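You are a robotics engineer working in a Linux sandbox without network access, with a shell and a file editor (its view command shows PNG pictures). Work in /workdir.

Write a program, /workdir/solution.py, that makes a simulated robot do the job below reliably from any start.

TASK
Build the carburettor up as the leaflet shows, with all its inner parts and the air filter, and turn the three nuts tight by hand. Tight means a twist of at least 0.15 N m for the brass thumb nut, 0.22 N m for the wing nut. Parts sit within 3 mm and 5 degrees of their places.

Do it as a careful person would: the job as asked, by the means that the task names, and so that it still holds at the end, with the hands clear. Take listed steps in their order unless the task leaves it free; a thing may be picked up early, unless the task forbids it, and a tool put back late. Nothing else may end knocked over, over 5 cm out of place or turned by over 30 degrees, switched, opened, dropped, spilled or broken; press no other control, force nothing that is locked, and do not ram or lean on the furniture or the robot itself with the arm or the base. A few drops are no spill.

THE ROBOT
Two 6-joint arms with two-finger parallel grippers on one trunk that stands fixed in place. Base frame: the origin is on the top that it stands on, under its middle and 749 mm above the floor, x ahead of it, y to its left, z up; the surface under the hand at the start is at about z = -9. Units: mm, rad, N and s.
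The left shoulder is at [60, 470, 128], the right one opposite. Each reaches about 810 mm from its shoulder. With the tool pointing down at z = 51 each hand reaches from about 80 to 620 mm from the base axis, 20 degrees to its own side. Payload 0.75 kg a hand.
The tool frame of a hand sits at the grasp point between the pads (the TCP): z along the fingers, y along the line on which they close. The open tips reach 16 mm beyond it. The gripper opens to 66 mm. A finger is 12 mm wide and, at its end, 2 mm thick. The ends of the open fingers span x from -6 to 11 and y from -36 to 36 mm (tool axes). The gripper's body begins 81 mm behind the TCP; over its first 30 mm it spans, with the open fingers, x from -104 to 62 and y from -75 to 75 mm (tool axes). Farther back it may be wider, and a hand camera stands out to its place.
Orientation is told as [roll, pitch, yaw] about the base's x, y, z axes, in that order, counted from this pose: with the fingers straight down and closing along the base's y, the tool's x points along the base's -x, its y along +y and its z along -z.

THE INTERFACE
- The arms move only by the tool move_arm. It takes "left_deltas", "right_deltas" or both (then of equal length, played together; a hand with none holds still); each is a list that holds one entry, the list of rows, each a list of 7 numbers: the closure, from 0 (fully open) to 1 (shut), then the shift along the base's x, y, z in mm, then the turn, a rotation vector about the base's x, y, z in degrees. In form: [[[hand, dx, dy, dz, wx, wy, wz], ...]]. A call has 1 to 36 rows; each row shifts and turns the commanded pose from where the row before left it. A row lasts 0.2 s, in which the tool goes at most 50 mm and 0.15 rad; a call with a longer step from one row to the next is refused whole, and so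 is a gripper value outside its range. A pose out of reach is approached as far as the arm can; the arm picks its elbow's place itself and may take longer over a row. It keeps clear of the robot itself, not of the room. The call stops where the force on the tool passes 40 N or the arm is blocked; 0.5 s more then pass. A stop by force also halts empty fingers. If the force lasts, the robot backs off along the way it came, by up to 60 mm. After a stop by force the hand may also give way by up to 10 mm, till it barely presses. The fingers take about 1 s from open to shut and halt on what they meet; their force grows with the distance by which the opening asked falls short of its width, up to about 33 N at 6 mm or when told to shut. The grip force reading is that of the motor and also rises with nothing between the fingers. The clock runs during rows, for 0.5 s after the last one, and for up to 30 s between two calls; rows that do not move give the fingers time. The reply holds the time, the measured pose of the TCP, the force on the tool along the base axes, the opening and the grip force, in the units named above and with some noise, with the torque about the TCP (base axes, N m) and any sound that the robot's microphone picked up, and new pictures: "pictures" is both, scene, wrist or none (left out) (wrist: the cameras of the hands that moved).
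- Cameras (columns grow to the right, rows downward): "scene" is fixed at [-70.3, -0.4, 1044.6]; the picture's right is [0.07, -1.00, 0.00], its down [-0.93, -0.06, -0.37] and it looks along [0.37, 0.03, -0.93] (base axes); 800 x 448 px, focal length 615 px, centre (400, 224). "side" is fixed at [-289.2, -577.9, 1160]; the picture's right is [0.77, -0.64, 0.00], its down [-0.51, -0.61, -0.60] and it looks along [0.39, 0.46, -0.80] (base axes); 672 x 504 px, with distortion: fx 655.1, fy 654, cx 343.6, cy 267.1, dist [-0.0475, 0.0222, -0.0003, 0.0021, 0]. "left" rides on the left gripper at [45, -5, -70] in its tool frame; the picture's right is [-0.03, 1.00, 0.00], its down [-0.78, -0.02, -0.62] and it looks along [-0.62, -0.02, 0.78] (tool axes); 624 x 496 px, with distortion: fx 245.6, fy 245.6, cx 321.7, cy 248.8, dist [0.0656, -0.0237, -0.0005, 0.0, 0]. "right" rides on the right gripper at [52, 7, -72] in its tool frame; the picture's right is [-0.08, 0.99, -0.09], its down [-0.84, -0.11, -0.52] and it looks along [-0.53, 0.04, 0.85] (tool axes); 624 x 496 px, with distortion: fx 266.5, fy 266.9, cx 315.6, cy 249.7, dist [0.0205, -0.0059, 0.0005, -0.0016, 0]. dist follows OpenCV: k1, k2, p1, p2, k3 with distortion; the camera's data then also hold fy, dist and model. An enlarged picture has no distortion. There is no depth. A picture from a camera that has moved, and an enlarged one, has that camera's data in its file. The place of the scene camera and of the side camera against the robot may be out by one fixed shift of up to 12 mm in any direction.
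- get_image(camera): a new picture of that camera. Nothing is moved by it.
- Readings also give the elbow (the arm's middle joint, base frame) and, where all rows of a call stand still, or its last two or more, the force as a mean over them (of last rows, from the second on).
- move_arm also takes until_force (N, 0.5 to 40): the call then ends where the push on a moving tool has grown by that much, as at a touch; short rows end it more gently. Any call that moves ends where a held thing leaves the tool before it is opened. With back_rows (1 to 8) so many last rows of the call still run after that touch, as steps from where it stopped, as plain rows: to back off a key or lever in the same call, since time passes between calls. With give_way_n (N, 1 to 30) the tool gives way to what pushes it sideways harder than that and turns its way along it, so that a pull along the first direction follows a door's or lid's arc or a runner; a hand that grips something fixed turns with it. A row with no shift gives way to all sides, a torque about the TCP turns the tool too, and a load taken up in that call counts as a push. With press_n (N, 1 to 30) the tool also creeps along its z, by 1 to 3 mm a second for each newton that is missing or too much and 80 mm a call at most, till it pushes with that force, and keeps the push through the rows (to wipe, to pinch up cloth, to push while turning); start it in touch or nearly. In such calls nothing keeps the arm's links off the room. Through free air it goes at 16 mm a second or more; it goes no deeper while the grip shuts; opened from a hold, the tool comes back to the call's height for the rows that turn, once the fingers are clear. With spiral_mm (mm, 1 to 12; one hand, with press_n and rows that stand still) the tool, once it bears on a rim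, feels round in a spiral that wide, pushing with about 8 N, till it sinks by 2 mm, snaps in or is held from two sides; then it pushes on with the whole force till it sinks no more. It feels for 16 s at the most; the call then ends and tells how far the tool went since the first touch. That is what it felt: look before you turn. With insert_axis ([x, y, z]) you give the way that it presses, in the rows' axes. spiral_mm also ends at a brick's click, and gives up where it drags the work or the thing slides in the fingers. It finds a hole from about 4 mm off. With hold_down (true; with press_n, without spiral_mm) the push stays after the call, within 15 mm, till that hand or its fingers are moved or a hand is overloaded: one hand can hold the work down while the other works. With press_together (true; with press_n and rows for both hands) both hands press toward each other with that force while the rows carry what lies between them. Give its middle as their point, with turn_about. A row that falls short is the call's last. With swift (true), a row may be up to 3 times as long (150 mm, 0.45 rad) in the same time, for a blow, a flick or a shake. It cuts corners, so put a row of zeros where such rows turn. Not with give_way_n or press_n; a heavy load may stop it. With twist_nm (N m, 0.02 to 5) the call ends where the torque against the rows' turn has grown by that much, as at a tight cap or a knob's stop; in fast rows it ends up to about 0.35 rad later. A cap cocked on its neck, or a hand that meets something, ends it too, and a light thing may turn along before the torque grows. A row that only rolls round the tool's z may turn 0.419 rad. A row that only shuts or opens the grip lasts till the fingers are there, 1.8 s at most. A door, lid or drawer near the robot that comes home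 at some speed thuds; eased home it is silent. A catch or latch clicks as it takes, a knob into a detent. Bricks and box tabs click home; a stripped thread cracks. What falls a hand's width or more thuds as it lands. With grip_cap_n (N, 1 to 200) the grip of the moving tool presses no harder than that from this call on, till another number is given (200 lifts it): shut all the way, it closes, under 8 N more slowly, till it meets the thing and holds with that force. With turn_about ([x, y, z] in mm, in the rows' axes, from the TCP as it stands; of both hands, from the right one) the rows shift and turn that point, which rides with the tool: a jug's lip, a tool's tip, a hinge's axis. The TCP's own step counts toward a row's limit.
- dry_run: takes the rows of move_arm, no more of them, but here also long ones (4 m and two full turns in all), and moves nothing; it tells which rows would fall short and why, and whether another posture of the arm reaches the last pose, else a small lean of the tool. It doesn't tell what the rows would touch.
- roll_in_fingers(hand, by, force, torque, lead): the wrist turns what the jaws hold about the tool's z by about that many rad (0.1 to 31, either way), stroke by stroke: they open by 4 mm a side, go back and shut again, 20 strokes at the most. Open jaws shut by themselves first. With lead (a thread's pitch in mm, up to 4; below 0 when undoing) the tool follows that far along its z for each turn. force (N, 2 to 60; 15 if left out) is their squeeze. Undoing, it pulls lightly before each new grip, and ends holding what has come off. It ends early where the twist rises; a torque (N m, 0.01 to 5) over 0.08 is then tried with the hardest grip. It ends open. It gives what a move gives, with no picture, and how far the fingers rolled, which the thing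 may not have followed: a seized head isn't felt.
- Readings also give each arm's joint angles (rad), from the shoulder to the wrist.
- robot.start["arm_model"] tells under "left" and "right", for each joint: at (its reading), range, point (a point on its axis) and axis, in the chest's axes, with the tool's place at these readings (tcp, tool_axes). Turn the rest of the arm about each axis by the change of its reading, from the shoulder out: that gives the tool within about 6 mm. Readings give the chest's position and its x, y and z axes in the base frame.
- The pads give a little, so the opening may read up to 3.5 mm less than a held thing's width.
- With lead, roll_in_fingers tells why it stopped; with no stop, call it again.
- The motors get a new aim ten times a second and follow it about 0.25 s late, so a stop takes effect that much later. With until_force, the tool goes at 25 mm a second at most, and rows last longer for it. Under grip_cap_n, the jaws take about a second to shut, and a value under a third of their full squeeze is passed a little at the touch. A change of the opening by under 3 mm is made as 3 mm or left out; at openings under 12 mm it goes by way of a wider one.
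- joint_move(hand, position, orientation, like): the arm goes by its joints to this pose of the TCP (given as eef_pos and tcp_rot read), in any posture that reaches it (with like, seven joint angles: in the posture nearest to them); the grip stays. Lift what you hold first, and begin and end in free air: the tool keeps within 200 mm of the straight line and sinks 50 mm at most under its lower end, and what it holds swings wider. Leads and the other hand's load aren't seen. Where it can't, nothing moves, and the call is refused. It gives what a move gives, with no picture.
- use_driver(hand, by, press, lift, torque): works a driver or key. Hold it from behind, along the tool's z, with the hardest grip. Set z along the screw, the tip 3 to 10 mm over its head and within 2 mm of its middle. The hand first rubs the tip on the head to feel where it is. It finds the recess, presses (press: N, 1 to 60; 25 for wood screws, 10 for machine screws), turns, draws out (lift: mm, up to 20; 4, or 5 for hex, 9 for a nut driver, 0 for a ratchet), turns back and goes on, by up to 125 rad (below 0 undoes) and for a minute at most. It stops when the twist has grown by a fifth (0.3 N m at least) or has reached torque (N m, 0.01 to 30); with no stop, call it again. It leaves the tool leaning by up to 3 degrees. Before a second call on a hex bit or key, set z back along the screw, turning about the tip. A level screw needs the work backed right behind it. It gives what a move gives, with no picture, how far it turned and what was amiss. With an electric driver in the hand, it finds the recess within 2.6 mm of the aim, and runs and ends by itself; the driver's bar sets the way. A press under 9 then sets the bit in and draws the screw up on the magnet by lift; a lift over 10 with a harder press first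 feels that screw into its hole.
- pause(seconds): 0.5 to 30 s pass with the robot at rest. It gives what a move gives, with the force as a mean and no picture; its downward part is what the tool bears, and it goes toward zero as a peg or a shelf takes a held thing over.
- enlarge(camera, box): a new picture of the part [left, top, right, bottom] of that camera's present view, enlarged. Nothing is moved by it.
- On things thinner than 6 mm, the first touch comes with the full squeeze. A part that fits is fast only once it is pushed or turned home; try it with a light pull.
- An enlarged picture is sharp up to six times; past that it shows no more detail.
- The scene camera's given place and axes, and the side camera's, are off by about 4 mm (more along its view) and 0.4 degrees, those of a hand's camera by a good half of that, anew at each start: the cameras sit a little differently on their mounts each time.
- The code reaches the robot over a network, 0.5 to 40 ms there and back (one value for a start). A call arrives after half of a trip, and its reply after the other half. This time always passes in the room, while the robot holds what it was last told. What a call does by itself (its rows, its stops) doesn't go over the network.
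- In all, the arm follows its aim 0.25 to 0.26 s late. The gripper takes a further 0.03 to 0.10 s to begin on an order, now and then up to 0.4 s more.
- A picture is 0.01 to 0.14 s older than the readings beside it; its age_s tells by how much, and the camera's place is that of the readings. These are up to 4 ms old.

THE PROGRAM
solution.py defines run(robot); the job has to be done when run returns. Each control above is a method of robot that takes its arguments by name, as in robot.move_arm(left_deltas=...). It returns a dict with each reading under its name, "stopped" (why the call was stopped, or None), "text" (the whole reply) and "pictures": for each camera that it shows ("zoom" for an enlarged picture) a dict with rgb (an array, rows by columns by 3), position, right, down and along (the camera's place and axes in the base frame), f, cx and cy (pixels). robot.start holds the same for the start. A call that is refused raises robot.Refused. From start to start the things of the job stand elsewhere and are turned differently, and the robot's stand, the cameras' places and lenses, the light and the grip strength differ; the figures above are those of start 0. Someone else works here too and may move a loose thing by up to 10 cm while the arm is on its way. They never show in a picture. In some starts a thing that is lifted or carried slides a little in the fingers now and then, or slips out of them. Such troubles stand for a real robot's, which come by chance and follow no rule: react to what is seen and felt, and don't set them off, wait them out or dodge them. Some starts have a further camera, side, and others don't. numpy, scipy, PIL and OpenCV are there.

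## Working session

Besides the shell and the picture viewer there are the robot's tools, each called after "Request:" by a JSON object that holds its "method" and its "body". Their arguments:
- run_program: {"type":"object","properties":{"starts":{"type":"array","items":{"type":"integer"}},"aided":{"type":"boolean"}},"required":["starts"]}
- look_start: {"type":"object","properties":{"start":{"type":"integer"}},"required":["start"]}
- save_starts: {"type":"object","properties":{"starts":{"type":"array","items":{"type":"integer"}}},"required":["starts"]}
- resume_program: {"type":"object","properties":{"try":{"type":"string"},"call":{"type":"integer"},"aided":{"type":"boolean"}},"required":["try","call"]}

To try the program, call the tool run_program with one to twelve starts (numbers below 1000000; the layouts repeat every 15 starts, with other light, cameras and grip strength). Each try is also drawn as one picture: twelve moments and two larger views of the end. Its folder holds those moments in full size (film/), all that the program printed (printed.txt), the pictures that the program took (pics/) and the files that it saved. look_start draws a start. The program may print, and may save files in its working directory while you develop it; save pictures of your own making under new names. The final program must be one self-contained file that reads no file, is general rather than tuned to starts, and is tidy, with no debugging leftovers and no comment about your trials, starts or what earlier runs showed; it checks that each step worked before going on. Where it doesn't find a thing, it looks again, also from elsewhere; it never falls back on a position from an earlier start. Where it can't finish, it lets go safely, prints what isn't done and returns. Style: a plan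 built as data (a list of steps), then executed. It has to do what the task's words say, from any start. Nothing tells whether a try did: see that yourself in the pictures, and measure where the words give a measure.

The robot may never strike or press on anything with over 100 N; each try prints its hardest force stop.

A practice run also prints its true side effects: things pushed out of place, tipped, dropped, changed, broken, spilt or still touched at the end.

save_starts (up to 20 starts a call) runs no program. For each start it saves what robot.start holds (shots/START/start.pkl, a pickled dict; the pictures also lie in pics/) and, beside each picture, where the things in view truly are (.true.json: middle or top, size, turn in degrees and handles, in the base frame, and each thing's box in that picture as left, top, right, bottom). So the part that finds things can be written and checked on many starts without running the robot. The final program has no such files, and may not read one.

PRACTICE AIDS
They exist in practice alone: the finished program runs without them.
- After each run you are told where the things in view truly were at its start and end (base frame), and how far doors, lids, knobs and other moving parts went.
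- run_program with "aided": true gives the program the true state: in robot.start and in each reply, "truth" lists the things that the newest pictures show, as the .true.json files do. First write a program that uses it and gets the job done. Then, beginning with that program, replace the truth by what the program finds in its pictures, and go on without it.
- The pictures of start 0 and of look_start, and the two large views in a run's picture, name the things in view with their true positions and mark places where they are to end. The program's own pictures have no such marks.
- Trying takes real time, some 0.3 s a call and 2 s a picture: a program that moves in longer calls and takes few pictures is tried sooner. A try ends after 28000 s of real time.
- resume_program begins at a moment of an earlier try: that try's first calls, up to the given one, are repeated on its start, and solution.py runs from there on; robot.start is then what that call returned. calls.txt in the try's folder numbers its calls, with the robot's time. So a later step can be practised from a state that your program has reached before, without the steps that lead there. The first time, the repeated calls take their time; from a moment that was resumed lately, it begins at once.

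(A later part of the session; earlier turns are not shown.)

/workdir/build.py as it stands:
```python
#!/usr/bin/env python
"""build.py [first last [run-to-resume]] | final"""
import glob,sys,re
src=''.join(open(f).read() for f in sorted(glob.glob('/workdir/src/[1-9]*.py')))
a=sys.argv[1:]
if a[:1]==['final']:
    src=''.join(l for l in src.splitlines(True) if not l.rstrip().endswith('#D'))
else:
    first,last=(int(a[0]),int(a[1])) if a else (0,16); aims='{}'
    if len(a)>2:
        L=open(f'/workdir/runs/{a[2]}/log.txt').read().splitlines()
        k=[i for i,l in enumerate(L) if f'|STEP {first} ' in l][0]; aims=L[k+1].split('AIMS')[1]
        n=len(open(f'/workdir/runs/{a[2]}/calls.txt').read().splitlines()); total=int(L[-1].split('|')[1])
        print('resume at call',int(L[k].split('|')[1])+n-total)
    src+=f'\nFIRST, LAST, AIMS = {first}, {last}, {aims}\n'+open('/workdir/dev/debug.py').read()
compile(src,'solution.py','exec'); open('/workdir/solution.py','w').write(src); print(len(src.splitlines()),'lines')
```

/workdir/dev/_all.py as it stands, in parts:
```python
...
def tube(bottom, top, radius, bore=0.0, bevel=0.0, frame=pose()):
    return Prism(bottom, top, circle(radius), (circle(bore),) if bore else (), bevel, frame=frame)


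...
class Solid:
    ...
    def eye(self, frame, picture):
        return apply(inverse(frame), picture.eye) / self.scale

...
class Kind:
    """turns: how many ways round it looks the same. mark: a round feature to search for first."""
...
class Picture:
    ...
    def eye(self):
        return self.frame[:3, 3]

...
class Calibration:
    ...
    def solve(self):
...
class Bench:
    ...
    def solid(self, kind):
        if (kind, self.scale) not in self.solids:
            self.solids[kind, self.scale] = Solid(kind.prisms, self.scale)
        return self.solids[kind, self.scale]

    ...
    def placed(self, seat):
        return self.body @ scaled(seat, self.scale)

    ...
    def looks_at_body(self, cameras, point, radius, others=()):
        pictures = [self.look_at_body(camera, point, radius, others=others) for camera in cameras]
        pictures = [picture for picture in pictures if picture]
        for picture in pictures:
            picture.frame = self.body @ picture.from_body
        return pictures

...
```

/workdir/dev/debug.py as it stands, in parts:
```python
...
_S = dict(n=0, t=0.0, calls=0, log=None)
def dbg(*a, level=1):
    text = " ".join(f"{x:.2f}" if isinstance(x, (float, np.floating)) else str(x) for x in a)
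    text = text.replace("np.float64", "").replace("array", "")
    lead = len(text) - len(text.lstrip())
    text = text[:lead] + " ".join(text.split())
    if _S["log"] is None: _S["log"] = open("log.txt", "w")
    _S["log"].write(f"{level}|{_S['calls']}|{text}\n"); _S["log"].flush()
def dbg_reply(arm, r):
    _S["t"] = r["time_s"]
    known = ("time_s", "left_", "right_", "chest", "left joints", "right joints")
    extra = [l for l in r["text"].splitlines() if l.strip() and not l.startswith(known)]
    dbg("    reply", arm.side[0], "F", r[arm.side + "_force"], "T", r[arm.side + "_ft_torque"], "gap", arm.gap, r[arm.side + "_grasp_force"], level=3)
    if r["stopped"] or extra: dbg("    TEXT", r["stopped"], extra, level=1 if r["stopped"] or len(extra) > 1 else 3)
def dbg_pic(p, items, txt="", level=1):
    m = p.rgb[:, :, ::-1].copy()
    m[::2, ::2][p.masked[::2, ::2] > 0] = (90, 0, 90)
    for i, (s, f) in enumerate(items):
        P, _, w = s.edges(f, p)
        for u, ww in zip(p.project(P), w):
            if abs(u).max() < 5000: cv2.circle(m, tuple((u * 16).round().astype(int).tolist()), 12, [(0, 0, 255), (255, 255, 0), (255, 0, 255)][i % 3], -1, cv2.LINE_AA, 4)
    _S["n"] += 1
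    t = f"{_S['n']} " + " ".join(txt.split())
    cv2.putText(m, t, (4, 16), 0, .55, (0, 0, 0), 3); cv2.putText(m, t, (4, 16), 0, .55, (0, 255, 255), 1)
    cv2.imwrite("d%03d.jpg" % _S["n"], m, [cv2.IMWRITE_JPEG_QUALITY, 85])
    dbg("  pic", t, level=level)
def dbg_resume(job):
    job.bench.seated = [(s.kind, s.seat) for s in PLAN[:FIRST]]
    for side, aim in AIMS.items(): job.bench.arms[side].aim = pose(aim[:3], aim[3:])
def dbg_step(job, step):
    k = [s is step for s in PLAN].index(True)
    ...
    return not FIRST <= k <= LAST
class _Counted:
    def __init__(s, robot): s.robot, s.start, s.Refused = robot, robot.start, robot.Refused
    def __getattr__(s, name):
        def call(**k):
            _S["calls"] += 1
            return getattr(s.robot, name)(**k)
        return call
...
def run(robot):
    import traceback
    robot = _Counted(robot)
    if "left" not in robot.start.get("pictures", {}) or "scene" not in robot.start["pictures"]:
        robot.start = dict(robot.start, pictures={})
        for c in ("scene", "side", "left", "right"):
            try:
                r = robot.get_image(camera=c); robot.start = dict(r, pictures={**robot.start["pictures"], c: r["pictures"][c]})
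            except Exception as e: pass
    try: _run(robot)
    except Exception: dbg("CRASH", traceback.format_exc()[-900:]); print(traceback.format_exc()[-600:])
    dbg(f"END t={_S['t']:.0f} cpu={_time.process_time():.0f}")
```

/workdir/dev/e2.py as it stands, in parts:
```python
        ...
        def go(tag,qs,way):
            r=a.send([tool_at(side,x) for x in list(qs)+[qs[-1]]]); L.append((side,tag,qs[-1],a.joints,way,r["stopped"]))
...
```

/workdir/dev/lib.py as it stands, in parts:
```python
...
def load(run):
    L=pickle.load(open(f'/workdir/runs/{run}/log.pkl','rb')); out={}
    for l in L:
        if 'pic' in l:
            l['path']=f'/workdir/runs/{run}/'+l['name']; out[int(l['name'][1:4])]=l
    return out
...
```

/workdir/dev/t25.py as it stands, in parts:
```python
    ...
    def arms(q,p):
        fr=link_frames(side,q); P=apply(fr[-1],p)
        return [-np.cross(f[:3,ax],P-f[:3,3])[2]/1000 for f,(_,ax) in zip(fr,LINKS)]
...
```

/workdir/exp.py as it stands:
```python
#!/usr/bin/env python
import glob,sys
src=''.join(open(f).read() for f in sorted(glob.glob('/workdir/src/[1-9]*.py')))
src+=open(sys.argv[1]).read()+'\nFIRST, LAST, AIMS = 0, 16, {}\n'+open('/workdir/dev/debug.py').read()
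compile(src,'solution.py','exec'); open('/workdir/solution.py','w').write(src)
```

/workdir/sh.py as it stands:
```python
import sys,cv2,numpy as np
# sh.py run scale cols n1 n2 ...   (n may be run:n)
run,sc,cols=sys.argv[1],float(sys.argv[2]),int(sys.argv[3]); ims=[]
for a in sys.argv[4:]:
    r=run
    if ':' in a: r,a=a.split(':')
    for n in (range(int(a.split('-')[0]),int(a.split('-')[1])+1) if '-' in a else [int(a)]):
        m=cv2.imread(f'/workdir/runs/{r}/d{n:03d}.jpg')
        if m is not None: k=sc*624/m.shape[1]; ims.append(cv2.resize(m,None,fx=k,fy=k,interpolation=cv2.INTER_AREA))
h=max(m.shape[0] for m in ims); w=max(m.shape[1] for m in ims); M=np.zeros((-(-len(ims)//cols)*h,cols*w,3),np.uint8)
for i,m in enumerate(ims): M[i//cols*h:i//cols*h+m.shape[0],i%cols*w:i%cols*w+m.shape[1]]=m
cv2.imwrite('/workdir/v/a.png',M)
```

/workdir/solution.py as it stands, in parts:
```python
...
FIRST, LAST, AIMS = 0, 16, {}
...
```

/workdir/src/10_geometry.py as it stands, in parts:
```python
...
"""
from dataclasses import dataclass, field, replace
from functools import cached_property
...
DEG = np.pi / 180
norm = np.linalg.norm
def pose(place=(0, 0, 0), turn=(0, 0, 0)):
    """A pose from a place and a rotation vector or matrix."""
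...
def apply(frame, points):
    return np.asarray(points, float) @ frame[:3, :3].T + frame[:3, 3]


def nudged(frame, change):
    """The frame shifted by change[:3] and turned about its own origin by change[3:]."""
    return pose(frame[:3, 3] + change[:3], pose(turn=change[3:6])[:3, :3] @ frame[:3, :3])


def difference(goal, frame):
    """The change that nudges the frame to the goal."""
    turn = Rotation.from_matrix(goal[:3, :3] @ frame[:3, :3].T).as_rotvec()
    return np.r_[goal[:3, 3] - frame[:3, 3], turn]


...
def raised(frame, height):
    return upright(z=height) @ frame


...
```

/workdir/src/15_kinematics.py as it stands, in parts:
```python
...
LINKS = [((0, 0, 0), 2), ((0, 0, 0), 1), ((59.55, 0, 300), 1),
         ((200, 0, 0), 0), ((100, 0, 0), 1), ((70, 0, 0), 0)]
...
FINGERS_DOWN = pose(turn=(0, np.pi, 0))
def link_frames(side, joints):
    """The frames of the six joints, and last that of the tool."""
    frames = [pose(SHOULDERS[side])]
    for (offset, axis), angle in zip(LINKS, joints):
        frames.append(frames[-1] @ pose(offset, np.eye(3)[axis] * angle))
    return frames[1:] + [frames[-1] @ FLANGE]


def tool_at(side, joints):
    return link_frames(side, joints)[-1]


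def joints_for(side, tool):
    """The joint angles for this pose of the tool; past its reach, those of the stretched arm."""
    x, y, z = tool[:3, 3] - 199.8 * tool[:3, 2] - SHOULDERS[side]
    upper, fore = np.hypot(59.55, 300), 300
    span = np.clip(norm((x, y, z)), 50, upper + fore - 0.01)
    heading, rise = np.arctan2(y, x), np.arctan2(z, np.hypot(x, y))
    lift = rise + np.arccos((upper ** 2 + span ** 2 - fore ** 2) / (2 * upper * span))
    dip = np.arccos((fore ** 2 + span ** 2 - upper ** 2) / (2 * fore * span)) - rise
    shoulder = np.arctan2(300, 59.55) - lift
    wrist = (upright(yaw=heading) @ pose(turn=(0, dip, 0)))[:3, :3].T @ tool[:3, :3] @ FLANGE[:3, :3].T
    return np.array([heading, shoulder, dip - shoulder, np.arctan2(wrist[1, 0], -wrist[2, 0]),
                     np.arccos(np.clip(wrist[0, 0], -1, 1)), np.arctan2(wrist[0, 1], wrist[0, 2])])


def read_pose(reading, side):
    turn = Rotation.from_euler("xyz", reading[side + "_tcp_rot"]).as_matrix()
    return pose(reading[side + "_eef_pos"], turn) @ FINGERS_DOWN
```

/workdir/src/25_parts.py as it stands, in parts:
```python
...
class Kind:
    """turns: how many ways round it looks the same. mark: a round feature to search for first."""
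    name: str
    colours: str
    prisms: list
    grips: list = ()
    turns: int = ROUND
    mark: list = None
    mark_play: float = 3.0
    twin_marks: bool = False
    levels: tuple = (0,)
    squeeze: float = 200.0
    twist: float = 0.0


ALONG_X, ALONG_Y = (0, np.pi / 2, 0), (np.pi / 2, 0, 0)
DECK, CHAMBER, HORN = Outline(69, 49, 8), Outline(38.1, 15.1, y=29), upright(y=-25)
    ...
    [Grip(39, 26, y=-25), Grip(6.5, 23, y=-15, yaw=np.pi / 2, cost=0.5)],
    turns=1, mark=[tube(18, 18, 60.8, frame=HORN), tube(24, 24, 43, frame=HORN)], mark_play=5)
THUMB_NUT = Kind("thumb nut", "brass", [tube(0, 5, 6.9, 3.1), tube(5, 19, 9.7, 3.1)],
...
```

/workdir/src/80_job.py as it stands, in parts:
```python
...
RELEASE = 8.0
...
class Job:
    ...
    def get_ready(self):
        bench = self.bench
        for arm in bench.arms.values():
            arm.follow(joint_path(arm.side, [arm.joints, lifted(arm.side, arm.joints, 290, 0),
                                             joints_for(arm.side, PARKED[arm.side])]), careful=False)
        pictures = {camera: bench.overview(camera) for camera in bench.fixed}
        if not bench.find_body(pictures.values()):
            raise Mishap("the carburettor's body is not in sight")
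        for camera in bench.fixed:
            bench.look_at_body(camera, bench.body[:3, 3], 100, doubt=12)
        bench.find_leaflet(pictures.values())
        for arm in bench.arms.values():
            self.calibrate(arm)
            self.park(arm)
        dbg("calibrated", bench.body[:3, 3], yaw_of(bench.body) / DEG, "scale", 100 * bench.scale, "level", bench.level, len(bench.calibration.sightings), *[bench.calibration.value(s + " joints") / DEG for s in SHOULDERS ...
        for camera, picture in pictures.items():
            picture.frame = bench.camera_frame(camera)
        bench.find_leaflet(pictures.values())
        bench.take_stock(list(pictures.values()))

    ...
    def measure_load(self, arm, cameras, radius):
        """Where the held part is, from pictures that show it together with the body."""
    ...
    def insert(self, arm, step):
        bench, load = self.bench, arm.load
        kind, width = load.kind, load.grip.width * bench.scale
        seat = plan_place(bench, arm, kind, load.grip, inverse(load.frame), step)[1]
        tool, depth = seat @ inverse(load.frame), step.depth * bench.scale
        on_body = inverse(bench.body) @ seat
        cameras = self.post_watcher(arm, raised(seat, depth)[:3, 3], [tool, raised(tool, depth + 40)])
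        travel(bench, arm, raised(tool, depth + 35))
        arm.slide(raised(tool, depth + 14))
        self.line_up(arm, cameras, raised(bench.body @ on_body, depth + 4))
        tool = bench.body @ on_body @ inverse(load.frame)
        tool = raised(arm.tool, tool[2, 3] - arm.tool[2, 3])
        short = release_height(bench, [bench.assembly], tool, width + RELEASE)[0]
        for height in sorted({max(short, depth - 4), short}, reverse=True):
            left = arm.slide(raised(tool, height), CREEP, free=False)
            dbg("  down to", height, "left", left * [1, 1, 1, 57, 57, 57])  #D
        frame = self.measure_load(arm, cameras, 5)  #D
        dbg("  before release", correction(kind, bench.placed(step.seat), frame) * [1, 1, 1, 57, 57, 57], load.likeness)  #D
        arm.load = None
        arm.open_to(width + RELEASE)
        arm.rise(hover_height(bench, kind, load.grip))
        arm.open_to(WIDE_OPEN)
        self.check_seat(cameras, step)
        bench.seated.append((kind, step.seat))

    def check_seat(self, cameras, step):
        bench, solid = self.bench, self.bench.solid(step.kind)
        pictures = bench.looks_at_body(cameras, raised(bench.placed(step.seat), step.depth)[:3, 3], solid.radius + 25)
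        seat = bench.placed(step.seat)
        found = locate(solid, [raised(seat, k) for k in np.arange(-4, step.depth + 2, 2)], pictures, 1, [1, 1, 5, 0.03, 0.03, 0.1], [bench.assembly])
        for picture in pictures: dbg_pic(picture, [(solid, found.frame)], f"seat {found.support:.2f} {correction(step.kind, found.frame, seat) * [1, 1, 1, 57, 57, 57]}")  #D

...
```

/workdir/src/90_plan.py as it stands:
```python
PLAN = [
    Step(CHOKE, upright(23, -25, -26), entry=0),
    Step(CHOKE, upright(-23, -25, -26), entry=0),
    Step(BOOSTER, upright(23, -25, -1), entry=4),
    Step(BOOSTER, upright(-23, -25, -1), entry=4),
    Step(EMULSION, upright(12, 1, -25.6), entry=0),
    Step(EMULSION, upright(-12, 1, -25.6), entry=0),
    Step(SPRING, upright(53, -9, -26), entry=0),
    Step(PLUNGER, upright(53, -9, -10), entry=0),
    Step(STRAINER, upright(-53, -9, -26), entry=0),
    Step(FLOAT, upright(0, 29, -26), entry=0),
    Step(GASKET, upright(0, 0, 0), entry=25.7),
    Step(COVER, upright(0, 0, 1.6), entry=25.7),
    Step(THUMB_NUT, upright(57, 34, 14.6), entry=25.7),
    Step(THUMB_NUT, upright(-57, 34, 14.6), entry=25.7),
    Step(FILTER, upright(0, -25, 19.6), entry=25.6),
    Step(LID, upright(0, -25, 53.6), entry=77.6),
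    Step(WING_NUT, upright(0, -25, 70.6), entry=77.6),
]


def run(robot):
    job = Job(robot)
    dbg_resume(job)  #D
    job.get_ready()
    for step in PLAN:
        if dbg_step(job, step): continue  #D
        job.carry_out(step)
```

```bash
cd /workdir && cp -r src src_bak1 && python - <<'E'
import re
p='src/15_kinematics.py'; s=open(p).read()
s=s.replace('''def joints_for(side, tool):''','''def jacobian(side, joints, point=(0, 0, 0)):
    """How each joint (the columns) shifts this point of the tool, and turns the tool."""
    *frames, tool = link_frames(side, joints)
    axes = np.array([frame[:3, axis] for frame, (_, axis) in zip(frames, LINKS)])
    return np.c_[np.cross(axes, apply(tool, point) - np.array(frames)[:, :3, 3]), axes].T


def joints_for(side, tool):''')
open(p,'w').write(s)
E
cat > src/50_arm.py <<'E'
# ---------------------------------------------------------------------------------------------
# One arm. Its joints sag, and friction holds each of them until the command leads it by some
# slack. So moves are planned for the joints, and each command is given the lead that it needs.
# ---------------------------------------------------------------------------------------------

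WIDE_OPEN = 66.0
FAST, SLOW, CREEP = 34.0, 8.0, 3.0
DOWN = [0, 0, -1]

# What makes up the lead: usual values and their deviations, in thousandths.
LEAD_TERMS = {
    "aim": ([0] * 6, [3000, 3000, 7000, 12, 12, 8]),
    "rest": ([0, 4, 11.4, 0, 0, 0], [1, 3, 3, 1, 1, 1]),
    "slack": ([2, 14, 7, 2.3, 3.5, 2], [1, 4, 2, 1, 1.2, 1]),
    "sag": ([0, -58, -59, -60, -60, 0], [0, 12, 5, 20, 20, 0]),
    "load": ([0, -40, -60, -150, -150, 0], [0, 30, 40, 100, 100, 0]),
}


class Mishap(Exception):
    """Something did not go as it should; the step may be tried again."""


class Lead:
    """How far each joint's command has to lead it: a linear model under a Kalman filter."""

    def __init__(self, side):
        usual, deviations = np.array(list(LEAD_TERMS.values())).transpose(1, 0, 2).reshape(2, -1) / 1000
        self.side, self.state, self.spread = side, usual, np.diag(deviations ** 2)

    def forget_aim(self, doubt):
        """The aim that the robot holds is now known only this well, from 0 (exactly) to 1."""
        self.state[:6] = self.spread[:6] = self.spread[:, :6] = 0
        self.spread[:6, :6] = np.diag(doubt * np.array(LEAD_TERMS["aim"][1]) / 1000) ** 2

    def terms(self, joints, way, weight):
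        at_tips, levers = jacobian(self.side, joints), -jacobian(self.side, joints, (0, 0, -100))[2]
        friction = np.array([1, 0.2 + 2 * abs(levers[1]), 1, 1, 1, 1])
        return np.hstack([np.linalg.pinv(at_tips), np.eye(6), np.diag(way * friction), np.diag(levers),
                          np.diag(-weight * at_tips[2])]) * np.repeat([1, 1, 1, 0.001, 0.001], 6)

    def learn(self, terms, leads, noise, travelled):
        self.spread[6:12, 6:12] += np.eye(6) * 1e-6 * min(0.1 + 3 * travelled, 2)
        expected = terms @ self.spread @ terms.T + np.eye(len(leads)) * noise ** 2
        gain = self.spread @ terms.T @ np.linalg.inv(expected)
        self.state = self.state + gain @ (leads - terms @ self.state)
        self.spread = self.spread - gain @ terms @ self.spread


class Arm:
    def __init__(self, robot, side, calibration):
        self.robot, self.side, self.calibration = robot, side, calibration
        self.read(robot.start)
        self.aim, self.lead, self.way = read_pose(robot.start, side), Lead(side), np.zeros(6)
        self.closure = float(np.clip(1 - self.gap / WIDE_OPEN, 0, 1))
        self.moment = 0
        self.load = None

    def read(self, reply):
        self.joints = joints_for(self.side, read_pose(reply, self.side))
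        self.gap = reply[self.side + "_finger_gap"]

    def offsets(self, joints):
        return self.calibration.offsets(self.side, joints, self.moment)

    @property
    def tool(self):
        """Where the tool truly is."""
        return tool_at(self.side, self.joints + self.offsets(self.joints))

    def joints_at(self, tool):
        """What the joints read when the tool truly has this pose."""
        joints = joints_for(self.side, tool)
        return joints - self.offsets(joints - self.offsets(joints))

    def after(self, reply, own_aim=False):
        """Takes in the reply to a move. A stop, or a control that aims by itself, resets the aim."""
        self.read(reply)
        self.moment += 1
        dbg_reply(self, reply)  #D
        if own_aim or reply["stopped"]:
            self.aim, self.way = read_pose(reply, self.side), np.zeros(6)
            self.lead.forget_aim(1.0)
        return reply

    def fix_aim(self):
        """Rows only shift the aim; a move by the joints sets it, so that it is known exactly."""
        angles = Rotation.from_matrix((self.aim @ FINGERS_DOWN)[:3, :3]).as_euler("xyz")
        with suppress(self.robot.Refused):
            reply = self.robot.joint_move(hand=self.side, position=self.aim[:3, 3].tolist(),
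                                          orientation=angles.tolist())
            self.lead.forget_aim(0.02)
            self.after(reply)

    def send(self, aims, **options):
        """Commands the aims one after the other, in rows that are short enough."""
        rows = []
        for aim in aims:
            change = difference(aim, self.aim)
            for left in range(int(max(norm(change[:3]) / 48, norm(change[3:]) / 0.145)) + 1, 0, -1):
                shift, turn = (difference(aim, self.aim) / left).reshape(2, 3)
                shift, turn = shift.round(1), turn.round(4)
                rows.append([self.closure, *shift.tolist(), *(turn / DEG).tolist()])
                self.aim = nudged(self.aim, np.r_[shift, turn])
        for first in range(0, len(rows), 36):
            reply = self.robot.move_arm(**{self.side + "_deltas": [rows[first:first + 36]]}, **options)
            if self.after(reply, "press_n" in options)["stopped"]:
                break
        return reply

    def follow(self, path, careful=True, free=True):
        """Takes the joints along the path, a row for each entry. A free move touches nothing."""
        command, start, joints, aims = joints_for(self.side, self.aim), self.joints, self.joints, []
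        weight, run = self.load.kind.weight if self.load else 0.0, np.zeros(6)
        for target in path:
            moving = np.abs(target - joints) > 4e-4
            turning = moving & (np.sign(target - joints) != self.way)
            self.way = np.where(moving, np.sign(target - joints), self.way)
            terms = self.lead.terms(target, self.way, weight)
            lead, run = terms @ self.lead.state, run * ~turning + moving * np.abs(target - joints)
            if careful and turning.any():
                aims.append(tool_at(self.side, np.where(moving, joints + lead, command)))
            command, joints = np.where(moving, target + lead, command), np.where(moving, target, joints)
            aims.append(tool_at(self.side, command))
        reply = self.send(aims + aims[-1:])
        if reply["stopped"]:
            raise Mishap(f"the {self.side} arm was stopped: {reply['stopped']}")
        dbg("   follow", self.side[0], len(aims), "miss", difference(tool_at(self.side, self.joints), tool_at(self.side, joints))[:3], "q", 1e3 * (joints - self.joints), "way", self.way * (run > 0), "aim", self.lead.state[:6] * [1, 1, 1, 1e3, 1e3, 1e3], level=2)  #D
        dbg_data("follow", self.side, command, self.joints, self.way, run, weight, careful, free, self.lead.state.copy())  #D
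        if free:
            self.lead.learn(terms[run > 0.003], (command - self.joints)[run > 0.003],
                            0.002 if careful else 0.003, norm(joints - start))

    def slide(self, goal, step=SLOW, free=True):
        """Moves the tool in a straight line, by so many mm a row. Returns what is left to go."""
        start = self.tool
        change, offsets = difference(goal, start), self.offsets(self.joints)
        count = int(max(norm(change[:3]), 150 * norm(change[3:])) / step) + 1
        self.follow([joints_for(self.side, nudged(start, change * (k + 1) / count)) - offsets
                     for k in range(count)], free=free)
        return difference(goal, tool_at(self.side, self.joints + offsets))

    def rise(self, height, step=SLOW, free=True):
        return self.slide(raised(self.tool, height), step, free)

    def run_up(self, goal):
        """A change of posture that lifts the tool off the goal and in which every joint takes part."""
        joints = joints_for(self.side, goal)

        def enough(change):
            return np.sign(change + 0.001) * np.maximum(np.abs(change), 0.007)

        change = enough(joints_for(self.side, raised(goal, 7)) - joints)
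        slopes = jacobian(self.side, joints, (0, 0, 25))[:2]
        change[3:5] -= np.linalg.solve(slopes[:, 3:5], slopes @ change)
        return enough(change)

    def settle(self, goal, within):
        """Brings the tool to the goal. Short steps stick, so each try starts afresh from above."""
        target, back = self.joints_at(goal), self.run_up(goal)
        if norm(difference(goal, self.tool)[:3]) > 15:
            self.slide(raised(goal, 7), 1.5 * SLOW)
        for attempt in range(5):
            self.follow([target + share * back for share in (1, 1, 0.66, 0.33, 0)])
            left = difference(tool_at(self.side, target), tool_at(self.side, self.joints))
            if max(norm(left[:2]), abs(left[2]) / 3) < within * (1 + attempt / 4):
                break
        dbg("  settled", attempt + 1, left[:3], level=2)  #D

    def press(self, force, rows=8, **options):
        """Presses straight down. Returns how far the tool sank."""
        before = self.tool[2, 3]
        self.send([self.aim] * rows, press_n=force, insert_axis=DOWN, **options)
        dbg("  pressed", force, options, before - self.tool[2, 3])  #D
        return before - self.tool[2, 3]

    def roll(self, angle, **options):
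        """Turns what is between the fingers, stroke by stroke. They end open."""
        reply = self.after(self.robot.roll_in_fingers(hand=self.side, by=angle, **options), own_aim=True)
        self.closure = float(np.clip(1 - self.gap / WIDE_OPEN, 0, 1))
        return reply

    def open_to(self, gap):
        self.closure = float(np.clip(1 - gap / WIDE_OPEN, 0, 1))
        self.send([self.aim])

    def shut(self, squeeze):
        self.closure = 1.0
        self.send([self.aim] * 3, grip_cap_n=squeeze)


E
python - <<'E'
p='/workdir/src/50_arm.py'; s=open(p).read()
s=s.replace('''        at_tips, levers = jacobian(self.side, joints), -jacobian(self.side, joints, (0, 0, -100))[2]
''','''        at_tips, levers = jacobian(self.side, joints), -jacobian(self.side, joints, (0, 0, -100))[2] / 1000
''').replace('''np.diag(-weight * at_tips[2])]) * np.repeat([1, 1, 1, 0.001, 0.001], 6)''','''np.diag(-weight * at_tips[2] / 1000)])''')
open(p,'w').write(s)
p='/workdir/src/10_geometry.py'; s=open(p).read()
s=s.replace("from dataclasses","from contextlib import suppress\nfrom dataclasses"); open(p,'w').write(s)
p='/workdir/src/25_parts.py'; s=open(p).read()
s=s.replace("    twist: float = 0.0\n","    twist: float = 0.0\n    weight: float = 0.03\n")
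s=s.replace("tube(24, 24, 43, frame=HORN)], mark_play=5)","tube(24, 24, 43, frame=HORN)], mark_play=5, weight=0.3)")
open(p,'w').write(s)
p='/workdir/dev/debug.py'; s=open(p).read()
s=s.replace('''    for side, aim in AIMS.items(): job.bench.arms[side].aim = pose(aim[:3], aim[3:])
''','')
s=s.replace("def dbg_pic(",'''def dbg_data(*a):
    import pickle
    with open("data.pkl", "ab") as f: pickle.dump((_S["calls"],) + a, f)
def dbg_pic(''')
open(p,'w').write(s)
p='/workdir/src/80_job.py'; s=open(p).read()
s=s.replace('''PARKED[arm.side])]), careful=False)
''','''PARKED[arm.side])]), careful=False)
            arm.fix_aim()
''')
s=s.replace('''        frame = self.measure_load(arm, cameras, 5)  #D
''','''        if left[2] < -3 and not kind.twist:
            arm.press(25)
        frame = self.measure_load(arm, cameras, 5)  #D
''')
s=s.replace('''        arm.load = None
        arm.open_to(width + RELEASE)
''','''        if kind.twist:
            return
        arm.load = None
        arm.open_to(width + RELEASE)
''')
s=s.replace('''        pictures = bench.looks_at_body(cameras, raised(bench.placed(step.seat), step.depth)[:3, 3], solid.radius + 25)
''','''        pictures = bench.looks_at_body(cameras, raised(bench.placed(step.seat), step.depth)[:3, 3], solid.radius + 25, [(solid, bench.placed(step.seat))])
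        if not pictures: return
''')
open(p,'w').write(s)
E
grep -n "TEXT" runs/011_start0/log.txt | cut -c1-250 | awk '{k=$0; gsub(/[0-9]/,"",k); if(!(k in s)){s[k]=1; print}}' | head; ./build.py 7 11 011_start0
```

```text
resume at call 263
1769 lines
```

Request:
{"method": "resume_program", "body": {"try": "011_start0", "call": 263, "aided": true}}

```text
start 0: the program ran to its end; ended at 373 s after 4 calls; force stops 0; side effects: none; picture: runs/013_start0/film.png
truly, at the start (base frame, mm): brass emulsion tube middle [250.0, 320.0, 13.0], turned -96.0 degrees; brass emulsion tube middle [246.0, 284.0, 13.0], turned -96.0 degrees; pump spring middle [242.0, 246.0, 3.0], turned -96.0 degrees; pump plunger middle [239.0, 209.0, 5.0], turned -96.0 degrees; fuel strainer middle [256.0, 412.0, 9.0], turned -95.0 degrees; grey choke tube middle [326.0, 205.0, 6.0], turned -94.0 degrees; grey choke tube middle [323.0, 267.0, 6.0], turned -100.0 degrees; booster venturi middle [333.0, 342.0, -2.0], turned -91.0 degrees; booster venturi middle [368.0, 430.0, -2.0], turned -94.0 degrees; brass float middle [421.0, 176.0, 6.0], turned -69.0 degrees; green gasket middle [228.0, -121.0, 2.0], turned -96.0 degrees; top cover middle [166.0, -316.0, 28.0], turned -118.0 degrees; filter element middle [445.0, 308.0, 10.0], turned -109.0 degrees; filter lid middle [408.0, -123.0, -1.0], turned -79.0 degrees; brass thumb nut middle [423.0, -258.0, 0.0], turned -90.0 degrees; brass thumb nut middle [378.0, -329.0, 0.0], turned -124.0 degrees
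truly, at the end (base frame, mm): brass emulsion tube middle [277.0, 48.0, 55.0], turned -37.0 degrees; brass emulsion tube middle [279.0, 72.0, 55.0], turned -65.0 degrees; pump spring middle [262.0, 8.0, 44.0], turned -110.0 degrees; pump plunger middle [239.0, 209.0, 5.0], turned -96.0 degrees; fuel strainer middle [256.0, 412.0, 9.0], turned -95.0 degrees; grey choke tube middle [249.0, 40.0, 51.0], turned -112.0 degrees; grey choke tube middle [254.0, 85.0, 51.0], turned -140.0 degrees; booster venturi middle [254.0, 85.0, 69.0], turned 144.0 degrees; booster venturi middle [250.0, 40.0, 69.0], turned -95.0 degrees; brass float middle [421.0, 176.0, 6.0], turned -69.0 degrees; green gasket middle [228.0, -121.0, 2.0], turned -96.0 degrees; top cover middle [166.0, -316.0, 28.0], turned -118.0 degrees; filter element middle [445.0, 308.0, 10.0], turned -109.0 degrees; filter lid middle [408.0, -123.0, -1.0], turned -79.0 degrees; brass thumb nut middle [423.0, -258.0, 0.0], turned -90.0 degrees; brass thumb nut middle [378.0, -329.0, 0.0], turned -124.0 degrees
= robot, Bench(robot)
                                    ~~~~~^^^^^^^
  File "solution.py", line 1108, in __init__
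    self.calibration = Calibration(robot.start)
                       ~~~~~~~~~~~^^^^^^^^^^^^^
  File "solution.py", line 807, in __init__
    self.mounts[side] = inverse(read_pose(start, side)) @ self.mounts[side]
                                ~~~~~~~~~^^^^^^^^^^^^^
  File "solution.py", line 148, in read_pose
    turn = Rotation.from_euler("xyz", reading[side + "_tcp_rot"]).as_matrix()
                                      ~~~~~~~^^^^^^^^^^^^^^^^^^^
KeyError: 'left_tcp_rot'
```

```bash
cd /workdir && python - <<'E'
p='/workdir/dev/debug.py'; s=open(p).read()
a=s.index("def dbg_resume"); b=s.index("class _Counted")
s=s[:a]+'''import pickle as _pk, io as _io, base64 as _b64, zlib as _zl
def _names(): return {id(v): k for k, v in globals().items() if isinstance(v, (Kind, type)) and getattr(v, "__module__", None) == Kind.__module__}
def dbg_save(job, name):
    names = _names()
    class P(_pk.Pickler):
        def persistent_id(s, o):
            if o is job.robot: return "robot"
            if o is job.bench.lenses: return "lenses"
            if o is job.bench.solids: return "empty"
            if isinstance(o, Step): return "step%d" % [x is o for x in PLAN].index(True)
            return names.get(id(o))
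        def reducer_override(s, o):
            if id(type(o)) in names:
                import copyreg
                return copyreg._reconstructor, (type(o), object, None), {k: v for k, v in o.__dict__.items() if k not in ("rims", "core", "skin")}
            return NotImplemented
    with open(name, "wb") as f: P(f).dump(job.__dict__)
def dbg_resume(job):
    if not STATE:
        job.bench.seated = [(s.kind, s.seat) for s in PLAN[:FIRST]]
        return False
    class U(_pk.Unpickler):
        def persistent_load(s, k): return {"robot": job.robot, "lenses": job.bench.lenses, "empty": {}}[k] if k in ("robot", "lenses", "empty") else PLAN[int(k[4:])] if k.startswith("step") else globals()[k]
    state = U(_io.BytesIO(_zl.decompress(_b64.b64decode(STATE)))).load()
    state["bench"].__dict__ = {**job.bench.__dict__, **state["bench"].__dict__}
    for side, a in state["bench"].arms.items(): a.__dict__ = {**job.bench.arms[side].__dict__, **a.__dict__}; a.read(job.robot.start)
    job.__dict__.update(state)
    return True
def dbg_step(job, step):
    k = [s is step for s in PLAN].index(True)
    if k == LAST + 1 or FIRST <= k <= LAST:
        dbg(f"STEP {k} {step.kind.name} t={_S['t']:.0f} cpu={_time.process_time():.0f}")
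        dbg_save(job, f"state{k}.pkl")
    return not FIRST <= k <= LAST
'''+s[b:]
s=s.replace('''robot.start = dict(robot.start, pictures={})''','''robot.start = dict(robot.pause(seconds=0.5), pictures={})''')
s=s.replace('''robot.start = dict(r, pictures={**robot.start["pictures"], c: r["pictures"][c]})''','''robot.start["pictures"][c] = r["pictures"][c]''')
open(p,'w').write(s)
p='/workdir/build.py'; s=open(p).read()
s=s.replace("aims='{}'","aims='None'").replace("; aims=L[k+1].split('AIMS')[1]","""
        import os,base64,zlib
        f=f'/workdir/runs/{a[2]}/state{first}.pkl'
        if os.path.exists(f): aims=repr(base64.b64encode(zlib.compress(open(f,'rb').read())).decode())""").replace("AIMS","STATE")
open(p,'w').write(s)
p='/workdir/exp.py'; s=open(p).read(); open(p,'w').write(s.replace("AIMS = 0, 16, {}","STATE = 0, 16, None"))
p='/workdir/src/90_plan.py'; s=open(p).read()
s=s.replace('''    dbg_resume(job)  #D
''','''    if dbg_resume(job): job.get_ready = lambda: None  #D
''')
open(p,'w').write(s)
E
./build.py 7 11 011_start0
```

```text
resume at call 263
1795 lines
```

Request:
{"method": "resume_program", "body": {"try": "011_start0", "call": 263, "aided": true}}

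```text
start 0: the program ran to its end; ended at 804 s after 265 calls; force stops 0; side effects: none; picture: runs/014_start0/film.png
truly, at the start (base frame, mm): brass emulsion tube middle [250.0, 320.0, 13.0], turned -96.0 degrees; brass emulsion tube middle [246.0, 284.0, 13.0], turned -96.0 degrees; pump spring middle [242.0, 246.0, 3.0], turned -96.0 degrees; pump plunger middle [239.0, 209.0, 5.0], turned -96.0 degrees; fuel strainer middle [256.0, 412.0, 9.0], turned -95.0 degrees; grey choke tube middle [326.0, 205.0, 6.0], turned -94.0 degrees; grey choke tube middle [323.0, 267.0, 6.0], turned -100.0 degrees; booster venturi middle [333.0, 342.0, -2.0], turned -91.0 degrees; booster venturi middle [368.0, 430.0, -2.0], turned -94.0 degrees; brass float middle [421.0, 176.0, 6.0], turned -69.0 degrees; green gasket middle [228.0, -121.0, 2.0], turned -96.0 degrees; top cover middle [166.0, -316.0, 28.0], turned -118.0 degrees; filter element middle [445.0, 308.0, 10.0], turned -109.0 degrees; filter lid middle [408.0, -123.0, -1.0], turned -79.0 degrees; brass thumb nut middle [423.0, -258.0, 0.0], turned -90.0 degrees; brass thumb nut middle [378.0, -329.0, 0.0], turned -124.0 degrees
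truly, at the end (base frame, mm): brass emulsion tube middle [277.0, 48.0, 55.0], turned -37.0 degrees; brass emulsion tube middle [279.0, 71.0, 55.0], turned -65.0 degrees; pump spring middle [262.0, 8.0, 44.0], turned -110.0 degrees; pump plunger middle [262.0, 8.0, 69.0], turned -111.0 degrees; fuel strainer middle [273.0, 113.0, 54.0], turned -177.0 degrees; grey choke tube middle [249.0, 40.0, 51.0], turned -112.0 degrees; grey choke tube middle [254.0, 85.0, 51.0], turned -140.0 degrees; booster venturi middle [254.0, 85.0, 69.0], turned 144.0 degrees; booster venturi middle [250.0, 39.0, 69.0], turned -96.0 degrees; brass float middle [305.0, 58.0, 52.0], turned -95.0 degrees; green gasket middle [277.0, 60.0, 63.0], turned -96.0 degrees; top cover middle [259.0, 62.0, 104.0], turned -96.0 degrees; filter element middle [445.0, 308.0, 10.0], turned -109.0 degrees; filter lid middle [408.0, -123.0, -1.0], turned -79.0 degrees; brass thumb nut middle [423.0, -258.0, 0.0], turned -90.0 degrees; brass thumb nut middle [378.0, -329.0, 0.0], turned -124.0 degrees
```

```bash
cd /workdir && W=175 ./lg 014_start0 3 7 7 | grep -v "pic.*body\|pic.*load" | tail -22; echo; W=175 ./lg 014_start0 2 11 11 | grep -v "pic.*load" | head -50
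```

```text
79|    reply l F [-0.5, 1.7, 2.5] T [0.18, 0.17, -0.02] gap 10.30 33.00
79|   follow l 7 miss [ 0.14 0.14 -0.38] q [-1.61 -5.02 7.36 3.24 -8.86 -0.36] way [-1. 1. 1. 1. -1. -1.] aim [ 0. -0.03 0.03 0.11 -0.06 -0.01]
79|  settled 3 [-0.14 -0.14 0.38]
81|  line up [-0.6 -0.35 1.02 0.44 -0.3 0. ] support 0.85
82|    reply l F [1.1, -2.1, 2.6] T [0.19, 0.13, 0.01] gap 10.30 32.80
82|   follow l 7 miss [-0.08 -0.09 0.43] q [ 1.82 -1.56 4.04 -4.09 -4.63 1.93] way [-1. 1. 1. 1. -1. -1.] aim [-0. -0.03 0.03 0.09 -0.06 -0.01]
82|  settled 1 [ 0.08 0.09 -0.43]
84|  line up [ 0.21 0.11 -0.59 -0.31 0.23 0. ] support 0.83
85|    reply l F [2.3, -1.4, 5.1] T [0.26, 0.18, 0.0] gap 10.30 33.00
85|   follow l 3 miss [0.01 0.03 2.03] q [-0.03 4.63 -1.08 -0.05 0.44 0.7 ] way [-0. 1. 1. 0. -1. -0.] aim [-0. -0.03 0.03 0.09 -0.07 -0.01]
85|  down to 5.95 left [-0.02 -0.02 -2.04 0.21 0.1 -0.05]
86|    reply l F [1.3, -1.8, 14.7] T [0.29, 0.17, 0.02] gap 10.30 32.70
86|   follow l 4 miss [-0.01 -0.12 6.66] q [ 0.14 10.07 5.29 0. -8.34 -6.19] way [-0. 1. 1. 0. -1. 1.] aim [-0. -0.03 0.03 0.09 -0.07 -0.01]
86|  down to 0.00 left [-0.01 0.13 -6.69 0.36 0.18 0.35]
87|    reply l F [-0.2, 4.1, 29.0] T [0.44, 0.26, -0.01] gap 10.30 33.30
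87|  pressed 25 {} 5.82
89|  before release [-0.78 0.72 -6.79 2.43 2.1 0. ] 0.85
90|    reply l F [0.0, 1.1, 20.8] T [0.53, 0.02, 0.04] gap 20.40 0.00
91|    reply l F [-1.0, 1.4, -4.4] T [-0.2, -0.12, -0.03] gap 20.40 0.10
91|   follow l 5 miss [ -0.36 0.51 -16.96] q [ 0.25 -21.44 -20.54 -0.11 25.89 2.77] way [ 0. -1. -1. 0. 1. 0.] aim [0. 0. 0. 0. 0. 0.]
92|    reply l F [0.5, -1.5, -3.6] T [-0.04, 0.0, 0.0] gap 66.00 0.10
94|  pic 35 seat 0.67 [ 0.1 -1.08 3.91 0.56 -3.61 0. ]

227|STEP 11 top cover t=743 cpu=89
227|  plan top cover 1.99 right [ 0.96 -0.44 1.16 0.03 0.67 -0.13] tilt 10.30
227|  travel right [ 163.46 -315.26 127.08] spare 10.08 rows 14
228|   follow r 14 miss [ 0.04 -0.87 -0.85] q [ 2.95 0.21 -2.75 0.07 -0.01 2.59] way [-1. -1. 1. -1. -1. 1.] aim [-0. 0.05 0.08 -0.12 -0.09 -0.03]
229|  pic 122 inspect top cover 0.80 [ 0.7 -1.62 3.33 -0.18 0.3 -0. ]
230|   follow r 3 miss [-0.9 -0.45 0.57] q [-0.37 5.13 -0.89 -1.94 -3.76 0.31] way [-1. 1. 1. 1. -1. -1.] aim [-0.01 0.05 0.08 -0.13 -0.11 -0.03]
231|   follow r 7 miss [ 0.11 0.2 -0.59] q [-0.55 -5.43 1.33 0.38 -0.08 -0.11] way [-1. 1. 1. 1. -1. -1.] aim [-0.01 0.06 0.07 -0.16 -0.1 -0.03]
231|  settled 1 [-0.11 -0.2 0.59]
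232|  pic 123 inspect top cover 0.79 [ 0.05 0.58 -0.49 -0.03 -0.04 0.06]
234|   follow r 8 miss [-2.18 -0.81 0.02] q [-3.12 9.38 -6.27 -4.74 -1.94 4.13] way [ 1. 1. 1. 1. -1. -1.] aim [-0.01 0.06 0.07 -0.15 -0.11 -0.03]
235|   follow r 7 miss [-0.46 -0.61 -0.69] q [ 1.55 -4.55 0.89 -1.65 -3.72 1.93] way [-1. 1. 1. 1. -1. -1.] aim [-0.01 0.06 0.02 -0.17 -0.12 -0.04]
236|   follow r 7 miss [-0.06 -0.31 -0.79] q [-1.21 1.38 -4.77 1.69 7.51 -2.44] way [-1. 1. 1. 1. -1. -1.] aim [-0.01 0.07 0.03 -0.19 -0.14 -0.04]
236|  settled 2 [0.06 0.31 0.79]
236|  at grip right [-0.39 -0.02 -0.69]
237|  shut 39.40 of 38.65
238|   follow r 5 miss [ 0.46 -0.06 -0.3 ] q [-1.35 -3.46 1.37 4.3 0.23 -8.95] way [-0. -1. -1. -1. 1. 1.] aim [-0.01 0.06 0.04 -0.17 -0.13 -0.04]
238|  watcher 4.17 [172.39 258.76 178.89]
238|  travel left [172.39 258.76 178.89] spare 10.05 rows 4
239|   follow l 4 miss [-0.69 -0.58 3.03] q [ 4.58 7.71 3.08 -1.28 -0.4 4.77] way [ 1. -1. 1. -1. 1. 1.] aim [-0.86 1.35 15.23 0.2 1.27 -2.47]
239|  travel right [255.42 59.17 165.67] spare 5.37 rows 16
240|   follow r 16 miss [-0.16 1.5 2.12] q [ 1.85 1.76 2.16 -8.96 5.31 0.13] way [ 1. 1. -1. 1. 1. -1.] aim [-0.01 0.06 0.03 -0.15 -0.12 -0.04]
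241|   follow r 4 miss [-0.01 1.62 1.7 ] q [-1.01 -6.3 16.54 -0.25 -8.01 -1.56] way [ 1. -1. 1. -1. -1. -1.] aim [-0. 0.06 0.01 -0.14 -0.11 -0.04]
242|  pic 124 right body 0.64 [ 0.3 -0.38 1.56 -0.22 -0.38 -0.16]
243|  pic 125 left body 0.65 [ 0.4 1.48 1.94 -0.15 0.45 -0.29]
243|  line up [ -0.71 -2.79 -11.19 -0.67 0.18 -0.03] support 0.67
244|   follow r 7 miss [-0.37 -0.13 -0.77] q [-1.45 2.13 -6.18 2.53 4.91 -0.08] way [-1. -1. 1. 1. -1. -1.] aim [-0.01 0.04 0.02 -0.07 -0.14 -0.05]
245|   follow r 7 miss [0.33 0.37 2.03] q [ 0.61 -0.61 7.57 -0.85 -4.89 0.08] way [-1. -1. 1. 1. -1. -1.] aim [-0.01 0.05 0.01 -0.1 -0.14 -0.04]
246|   follow r 7 miss [0.23 0.07 0.13] q [ 1.22 -1.14 2.27 -2.53 -1.6 1.48] way [-1. -1. 1. 1. -1. -1.] aim [-0.02 0.04 0.02 -0.08 -0.14 -0.05]
246|  settled 3 [-0.23 -0.07 -0.13]
247|  pic 128 right body 0.62 [-0.24 -0.22 0.74 0.04 -0.03 -0.13]
248|  pic 129 left body 0.67 [ 0.03 0.58 0.59 -0.36 -0.22 -0.09]
248|  line up [ 0.03 -0.13 -0.18 0.04 -0.56 -0.2 ] support 0.69
249|   follow r 7 miss [-0.43 -0.09 -1.17] q [-1.18 1.16 -5.8 1.41 4.56 0.08] way [-1. -1. 1. 1. -1. -1.] aim [-0.01 0.04 0.02 -0.07 -0.13 -0.05]
250|   follow r 7 miss [ 0.67 -0.49 1.23] q [ 2.25 -0.87 5.64 -2.2 -6.7 -0.33] way [-1. -1. 1. 1. -1. -1.] aim [-0.01 0.04 0.02 -0.08 -0.13 -0.05]
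251|   follow r 7 miss [-0.23 0.01 -0.27] q [-0.91 3.09 -6.49 1.38 6.18 2.42] way [-1. -1. 1. 1. -1. -1.] aim [-0.01 0.04 0.02 -0.07 -0.13 -0.05]
251|  settled 3 [ 0.23 -0.01 0.27]
252|  pic 132 right body 0.65 [-0.03 -0.54 1.05 -0.11 -0.08 -0.28]
253|  pic 133 left body 0.67 [-0.06 0.49 0.49 -0.31 -0.23 -0.12]
253|  line up [ 0.22 -0.32 0.34 -0.34 0.06 -0.29] support 0.66
254|   follow r 7 miss [-0.05 -0.23 -0.65] q [-0.79 -0.9 -0.18 2.48 -0.96 0.77] way [-1. -1. 1. 1. -1. -1.] aim [-0.01 0.04 0.02 -0.07 -0.13 -0.05]
254|  settled 1 [0.05 0.23 0.65]
255|  pic 136 right body 0.67 [-0.04 -0.58 1.04 -0.12 -0.18 -0.29]
256|  pic 137 left body 0.69 [ 0.05 0.26 0.28 -0.24 -0.18 -0.13]
256|  line up [-0.12 0.22 0.64 0.06 0.2 -0.1 ] support 0.65
257|   follow r 3 miss [-0.23 -0.21 -0.03] q [ 0.05 2.98 -5.57 -0.93 4.22 3.15] way [-0. -0. 1. 0. -1. -1.] aim [-0.01 0.04 0.02 -0.07 -0.13 -0.05]
257|  down to 19.88 left [ 0.22 0.23 -0.03 -0.1 0.02 -0.15]
258|   follow r 9 miss [-0.09 0.1 2.47] q [ 0.1 5.17 -1.47 -0.95 1.53 1.16] way [-0. 1. 1. 0. -1. 1.] aim [-0.01 0.04 0.02 -0.07 -0.13 -0.05]
258|  down to 0.00 left [ 0.05 -0.11 -2.48 -0.3 0.05 -0.05]
259|  pic 140 right body 0.69 [-0.9 0.28 -0.14 -0.01 -0. -0.18]
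260|  pic 141 left body 0.74 [ 1.49 -2.96 -2.16 -0.37 0.45 -0.32]
```

View /workdir/runs/014_start0/film.png

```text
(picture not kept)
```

```bash
cd /workdir && W=175 ./lg 014_start0 2 11 11 | tail -12; ls runs/*/*leaf* | head -40; python sh.py 014_start0 0.8 3 140 141 144 145 30 36
```

```text
258|   follow r 9 miss [-0.09 0.1 2.47] q [ 0.1 5.17 -1.47 -0.95 1.53 1.16] way [-0. 1. 1. 0. -1. 1.] aim [-0.01 0.04 0.02 -0.07 -0.13 -0.05]
258|  down to 0.00 left [ 0.05 -0.11 -2.48 -0.3 0.05 -0.05]
259|  pic 140 right body 0.69 [-0.9 0.28 -0.14 -0.01 -0. -0.18]
260|  pic 141 left body 0.74 [ 1.49 -2.96 -2.16 -0.37 0.45 -0.32]
260|  pic 142 load 0.65 [ 0.04 -0.87 0.72 -1.04 -0.42 -0.27]
260|  pic 143 load 0.65 [ 0.04 -0.87 0.72 -1.04 -0.42 -0.27]
260|  before release [-0.55 1.12 -3.5 0.8 0.71 0.09] 0.65
262|   follow r 12 miss [ 1.56 -0.06 -1.31] q [ 1.84 -0.4 -3.63 2.2 4.87 -0.16] way [-0. 1. -1. -1. 1. 1.] aim [-0.01 0.04 0.02 -0.07 -0.13 -0.05]
264|  pic 144 right body 0.66 [ 0.36 -0.46 0.71 -0.34 -0.05 -0.15]
265|  pic 145 left body 0.65 [ 0.56 -1.51 -0.47 -0.77 0.43 -0.32]
265|  pic 146 seat 0.72 [ 0.52 -0.88 1.18 -1.41 -0. 0.32]
265|  pic 147 seat 0.72 [ 0.52 -0.88 1.18 -1.41 -0. 0.32]
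runs/002_start1/leaf1.png
runs/002_start1/leaf2.png
runs/002_start1/leaf3.png
runs/002_start1/leaf4.png
runs/007_start0/p002_left_leaf.png
runs/007_start1/p002_left_leaf.png
runs/007_start11/p002_left_leaf.png
runs/007_start14/p002_left_leaf.png
runs/007_start2/p002_left_leaf.png
runs/007_start22/p002_left_leaf.png
runs/007_start3/p002_left_leaf.png
runs/007_start4/p002_left_leaf.png
runs/007_start5/p002_left_leaf.png
runs/007_start6/p002_left_leaf.png
runs/007_start8/p002_left_leaf.png
runs/007_start9/p002_left_leaf.png
```

View /workdir/v/a.png

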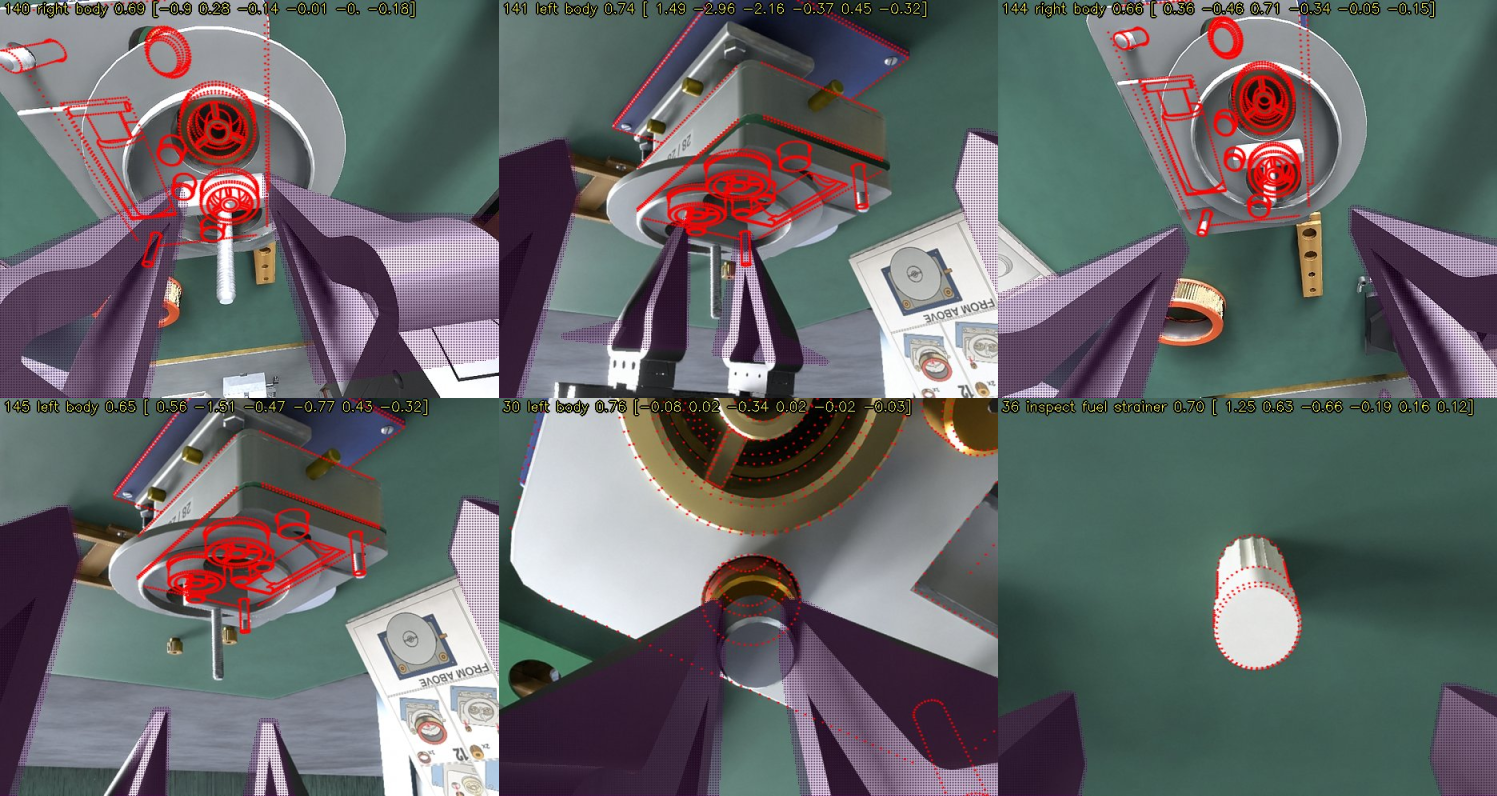

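```bash
cd /workdir && python - <<'E'
import cv2,numpy as np
ims=[cv2.imread(f'runs/002_start1/leaf{k}.png') for k in (1,2,3,4)]
print([m.shape for m in ims])
cv2.imwrite('v/a.png',np.vstack([np.hstack(ims[:2]),np.hstack(ims[2:])]))
E
```

```text
[(448, 800, 3), (448, 800, 3), (448, 800, 3), (448, 800, 3)]
```

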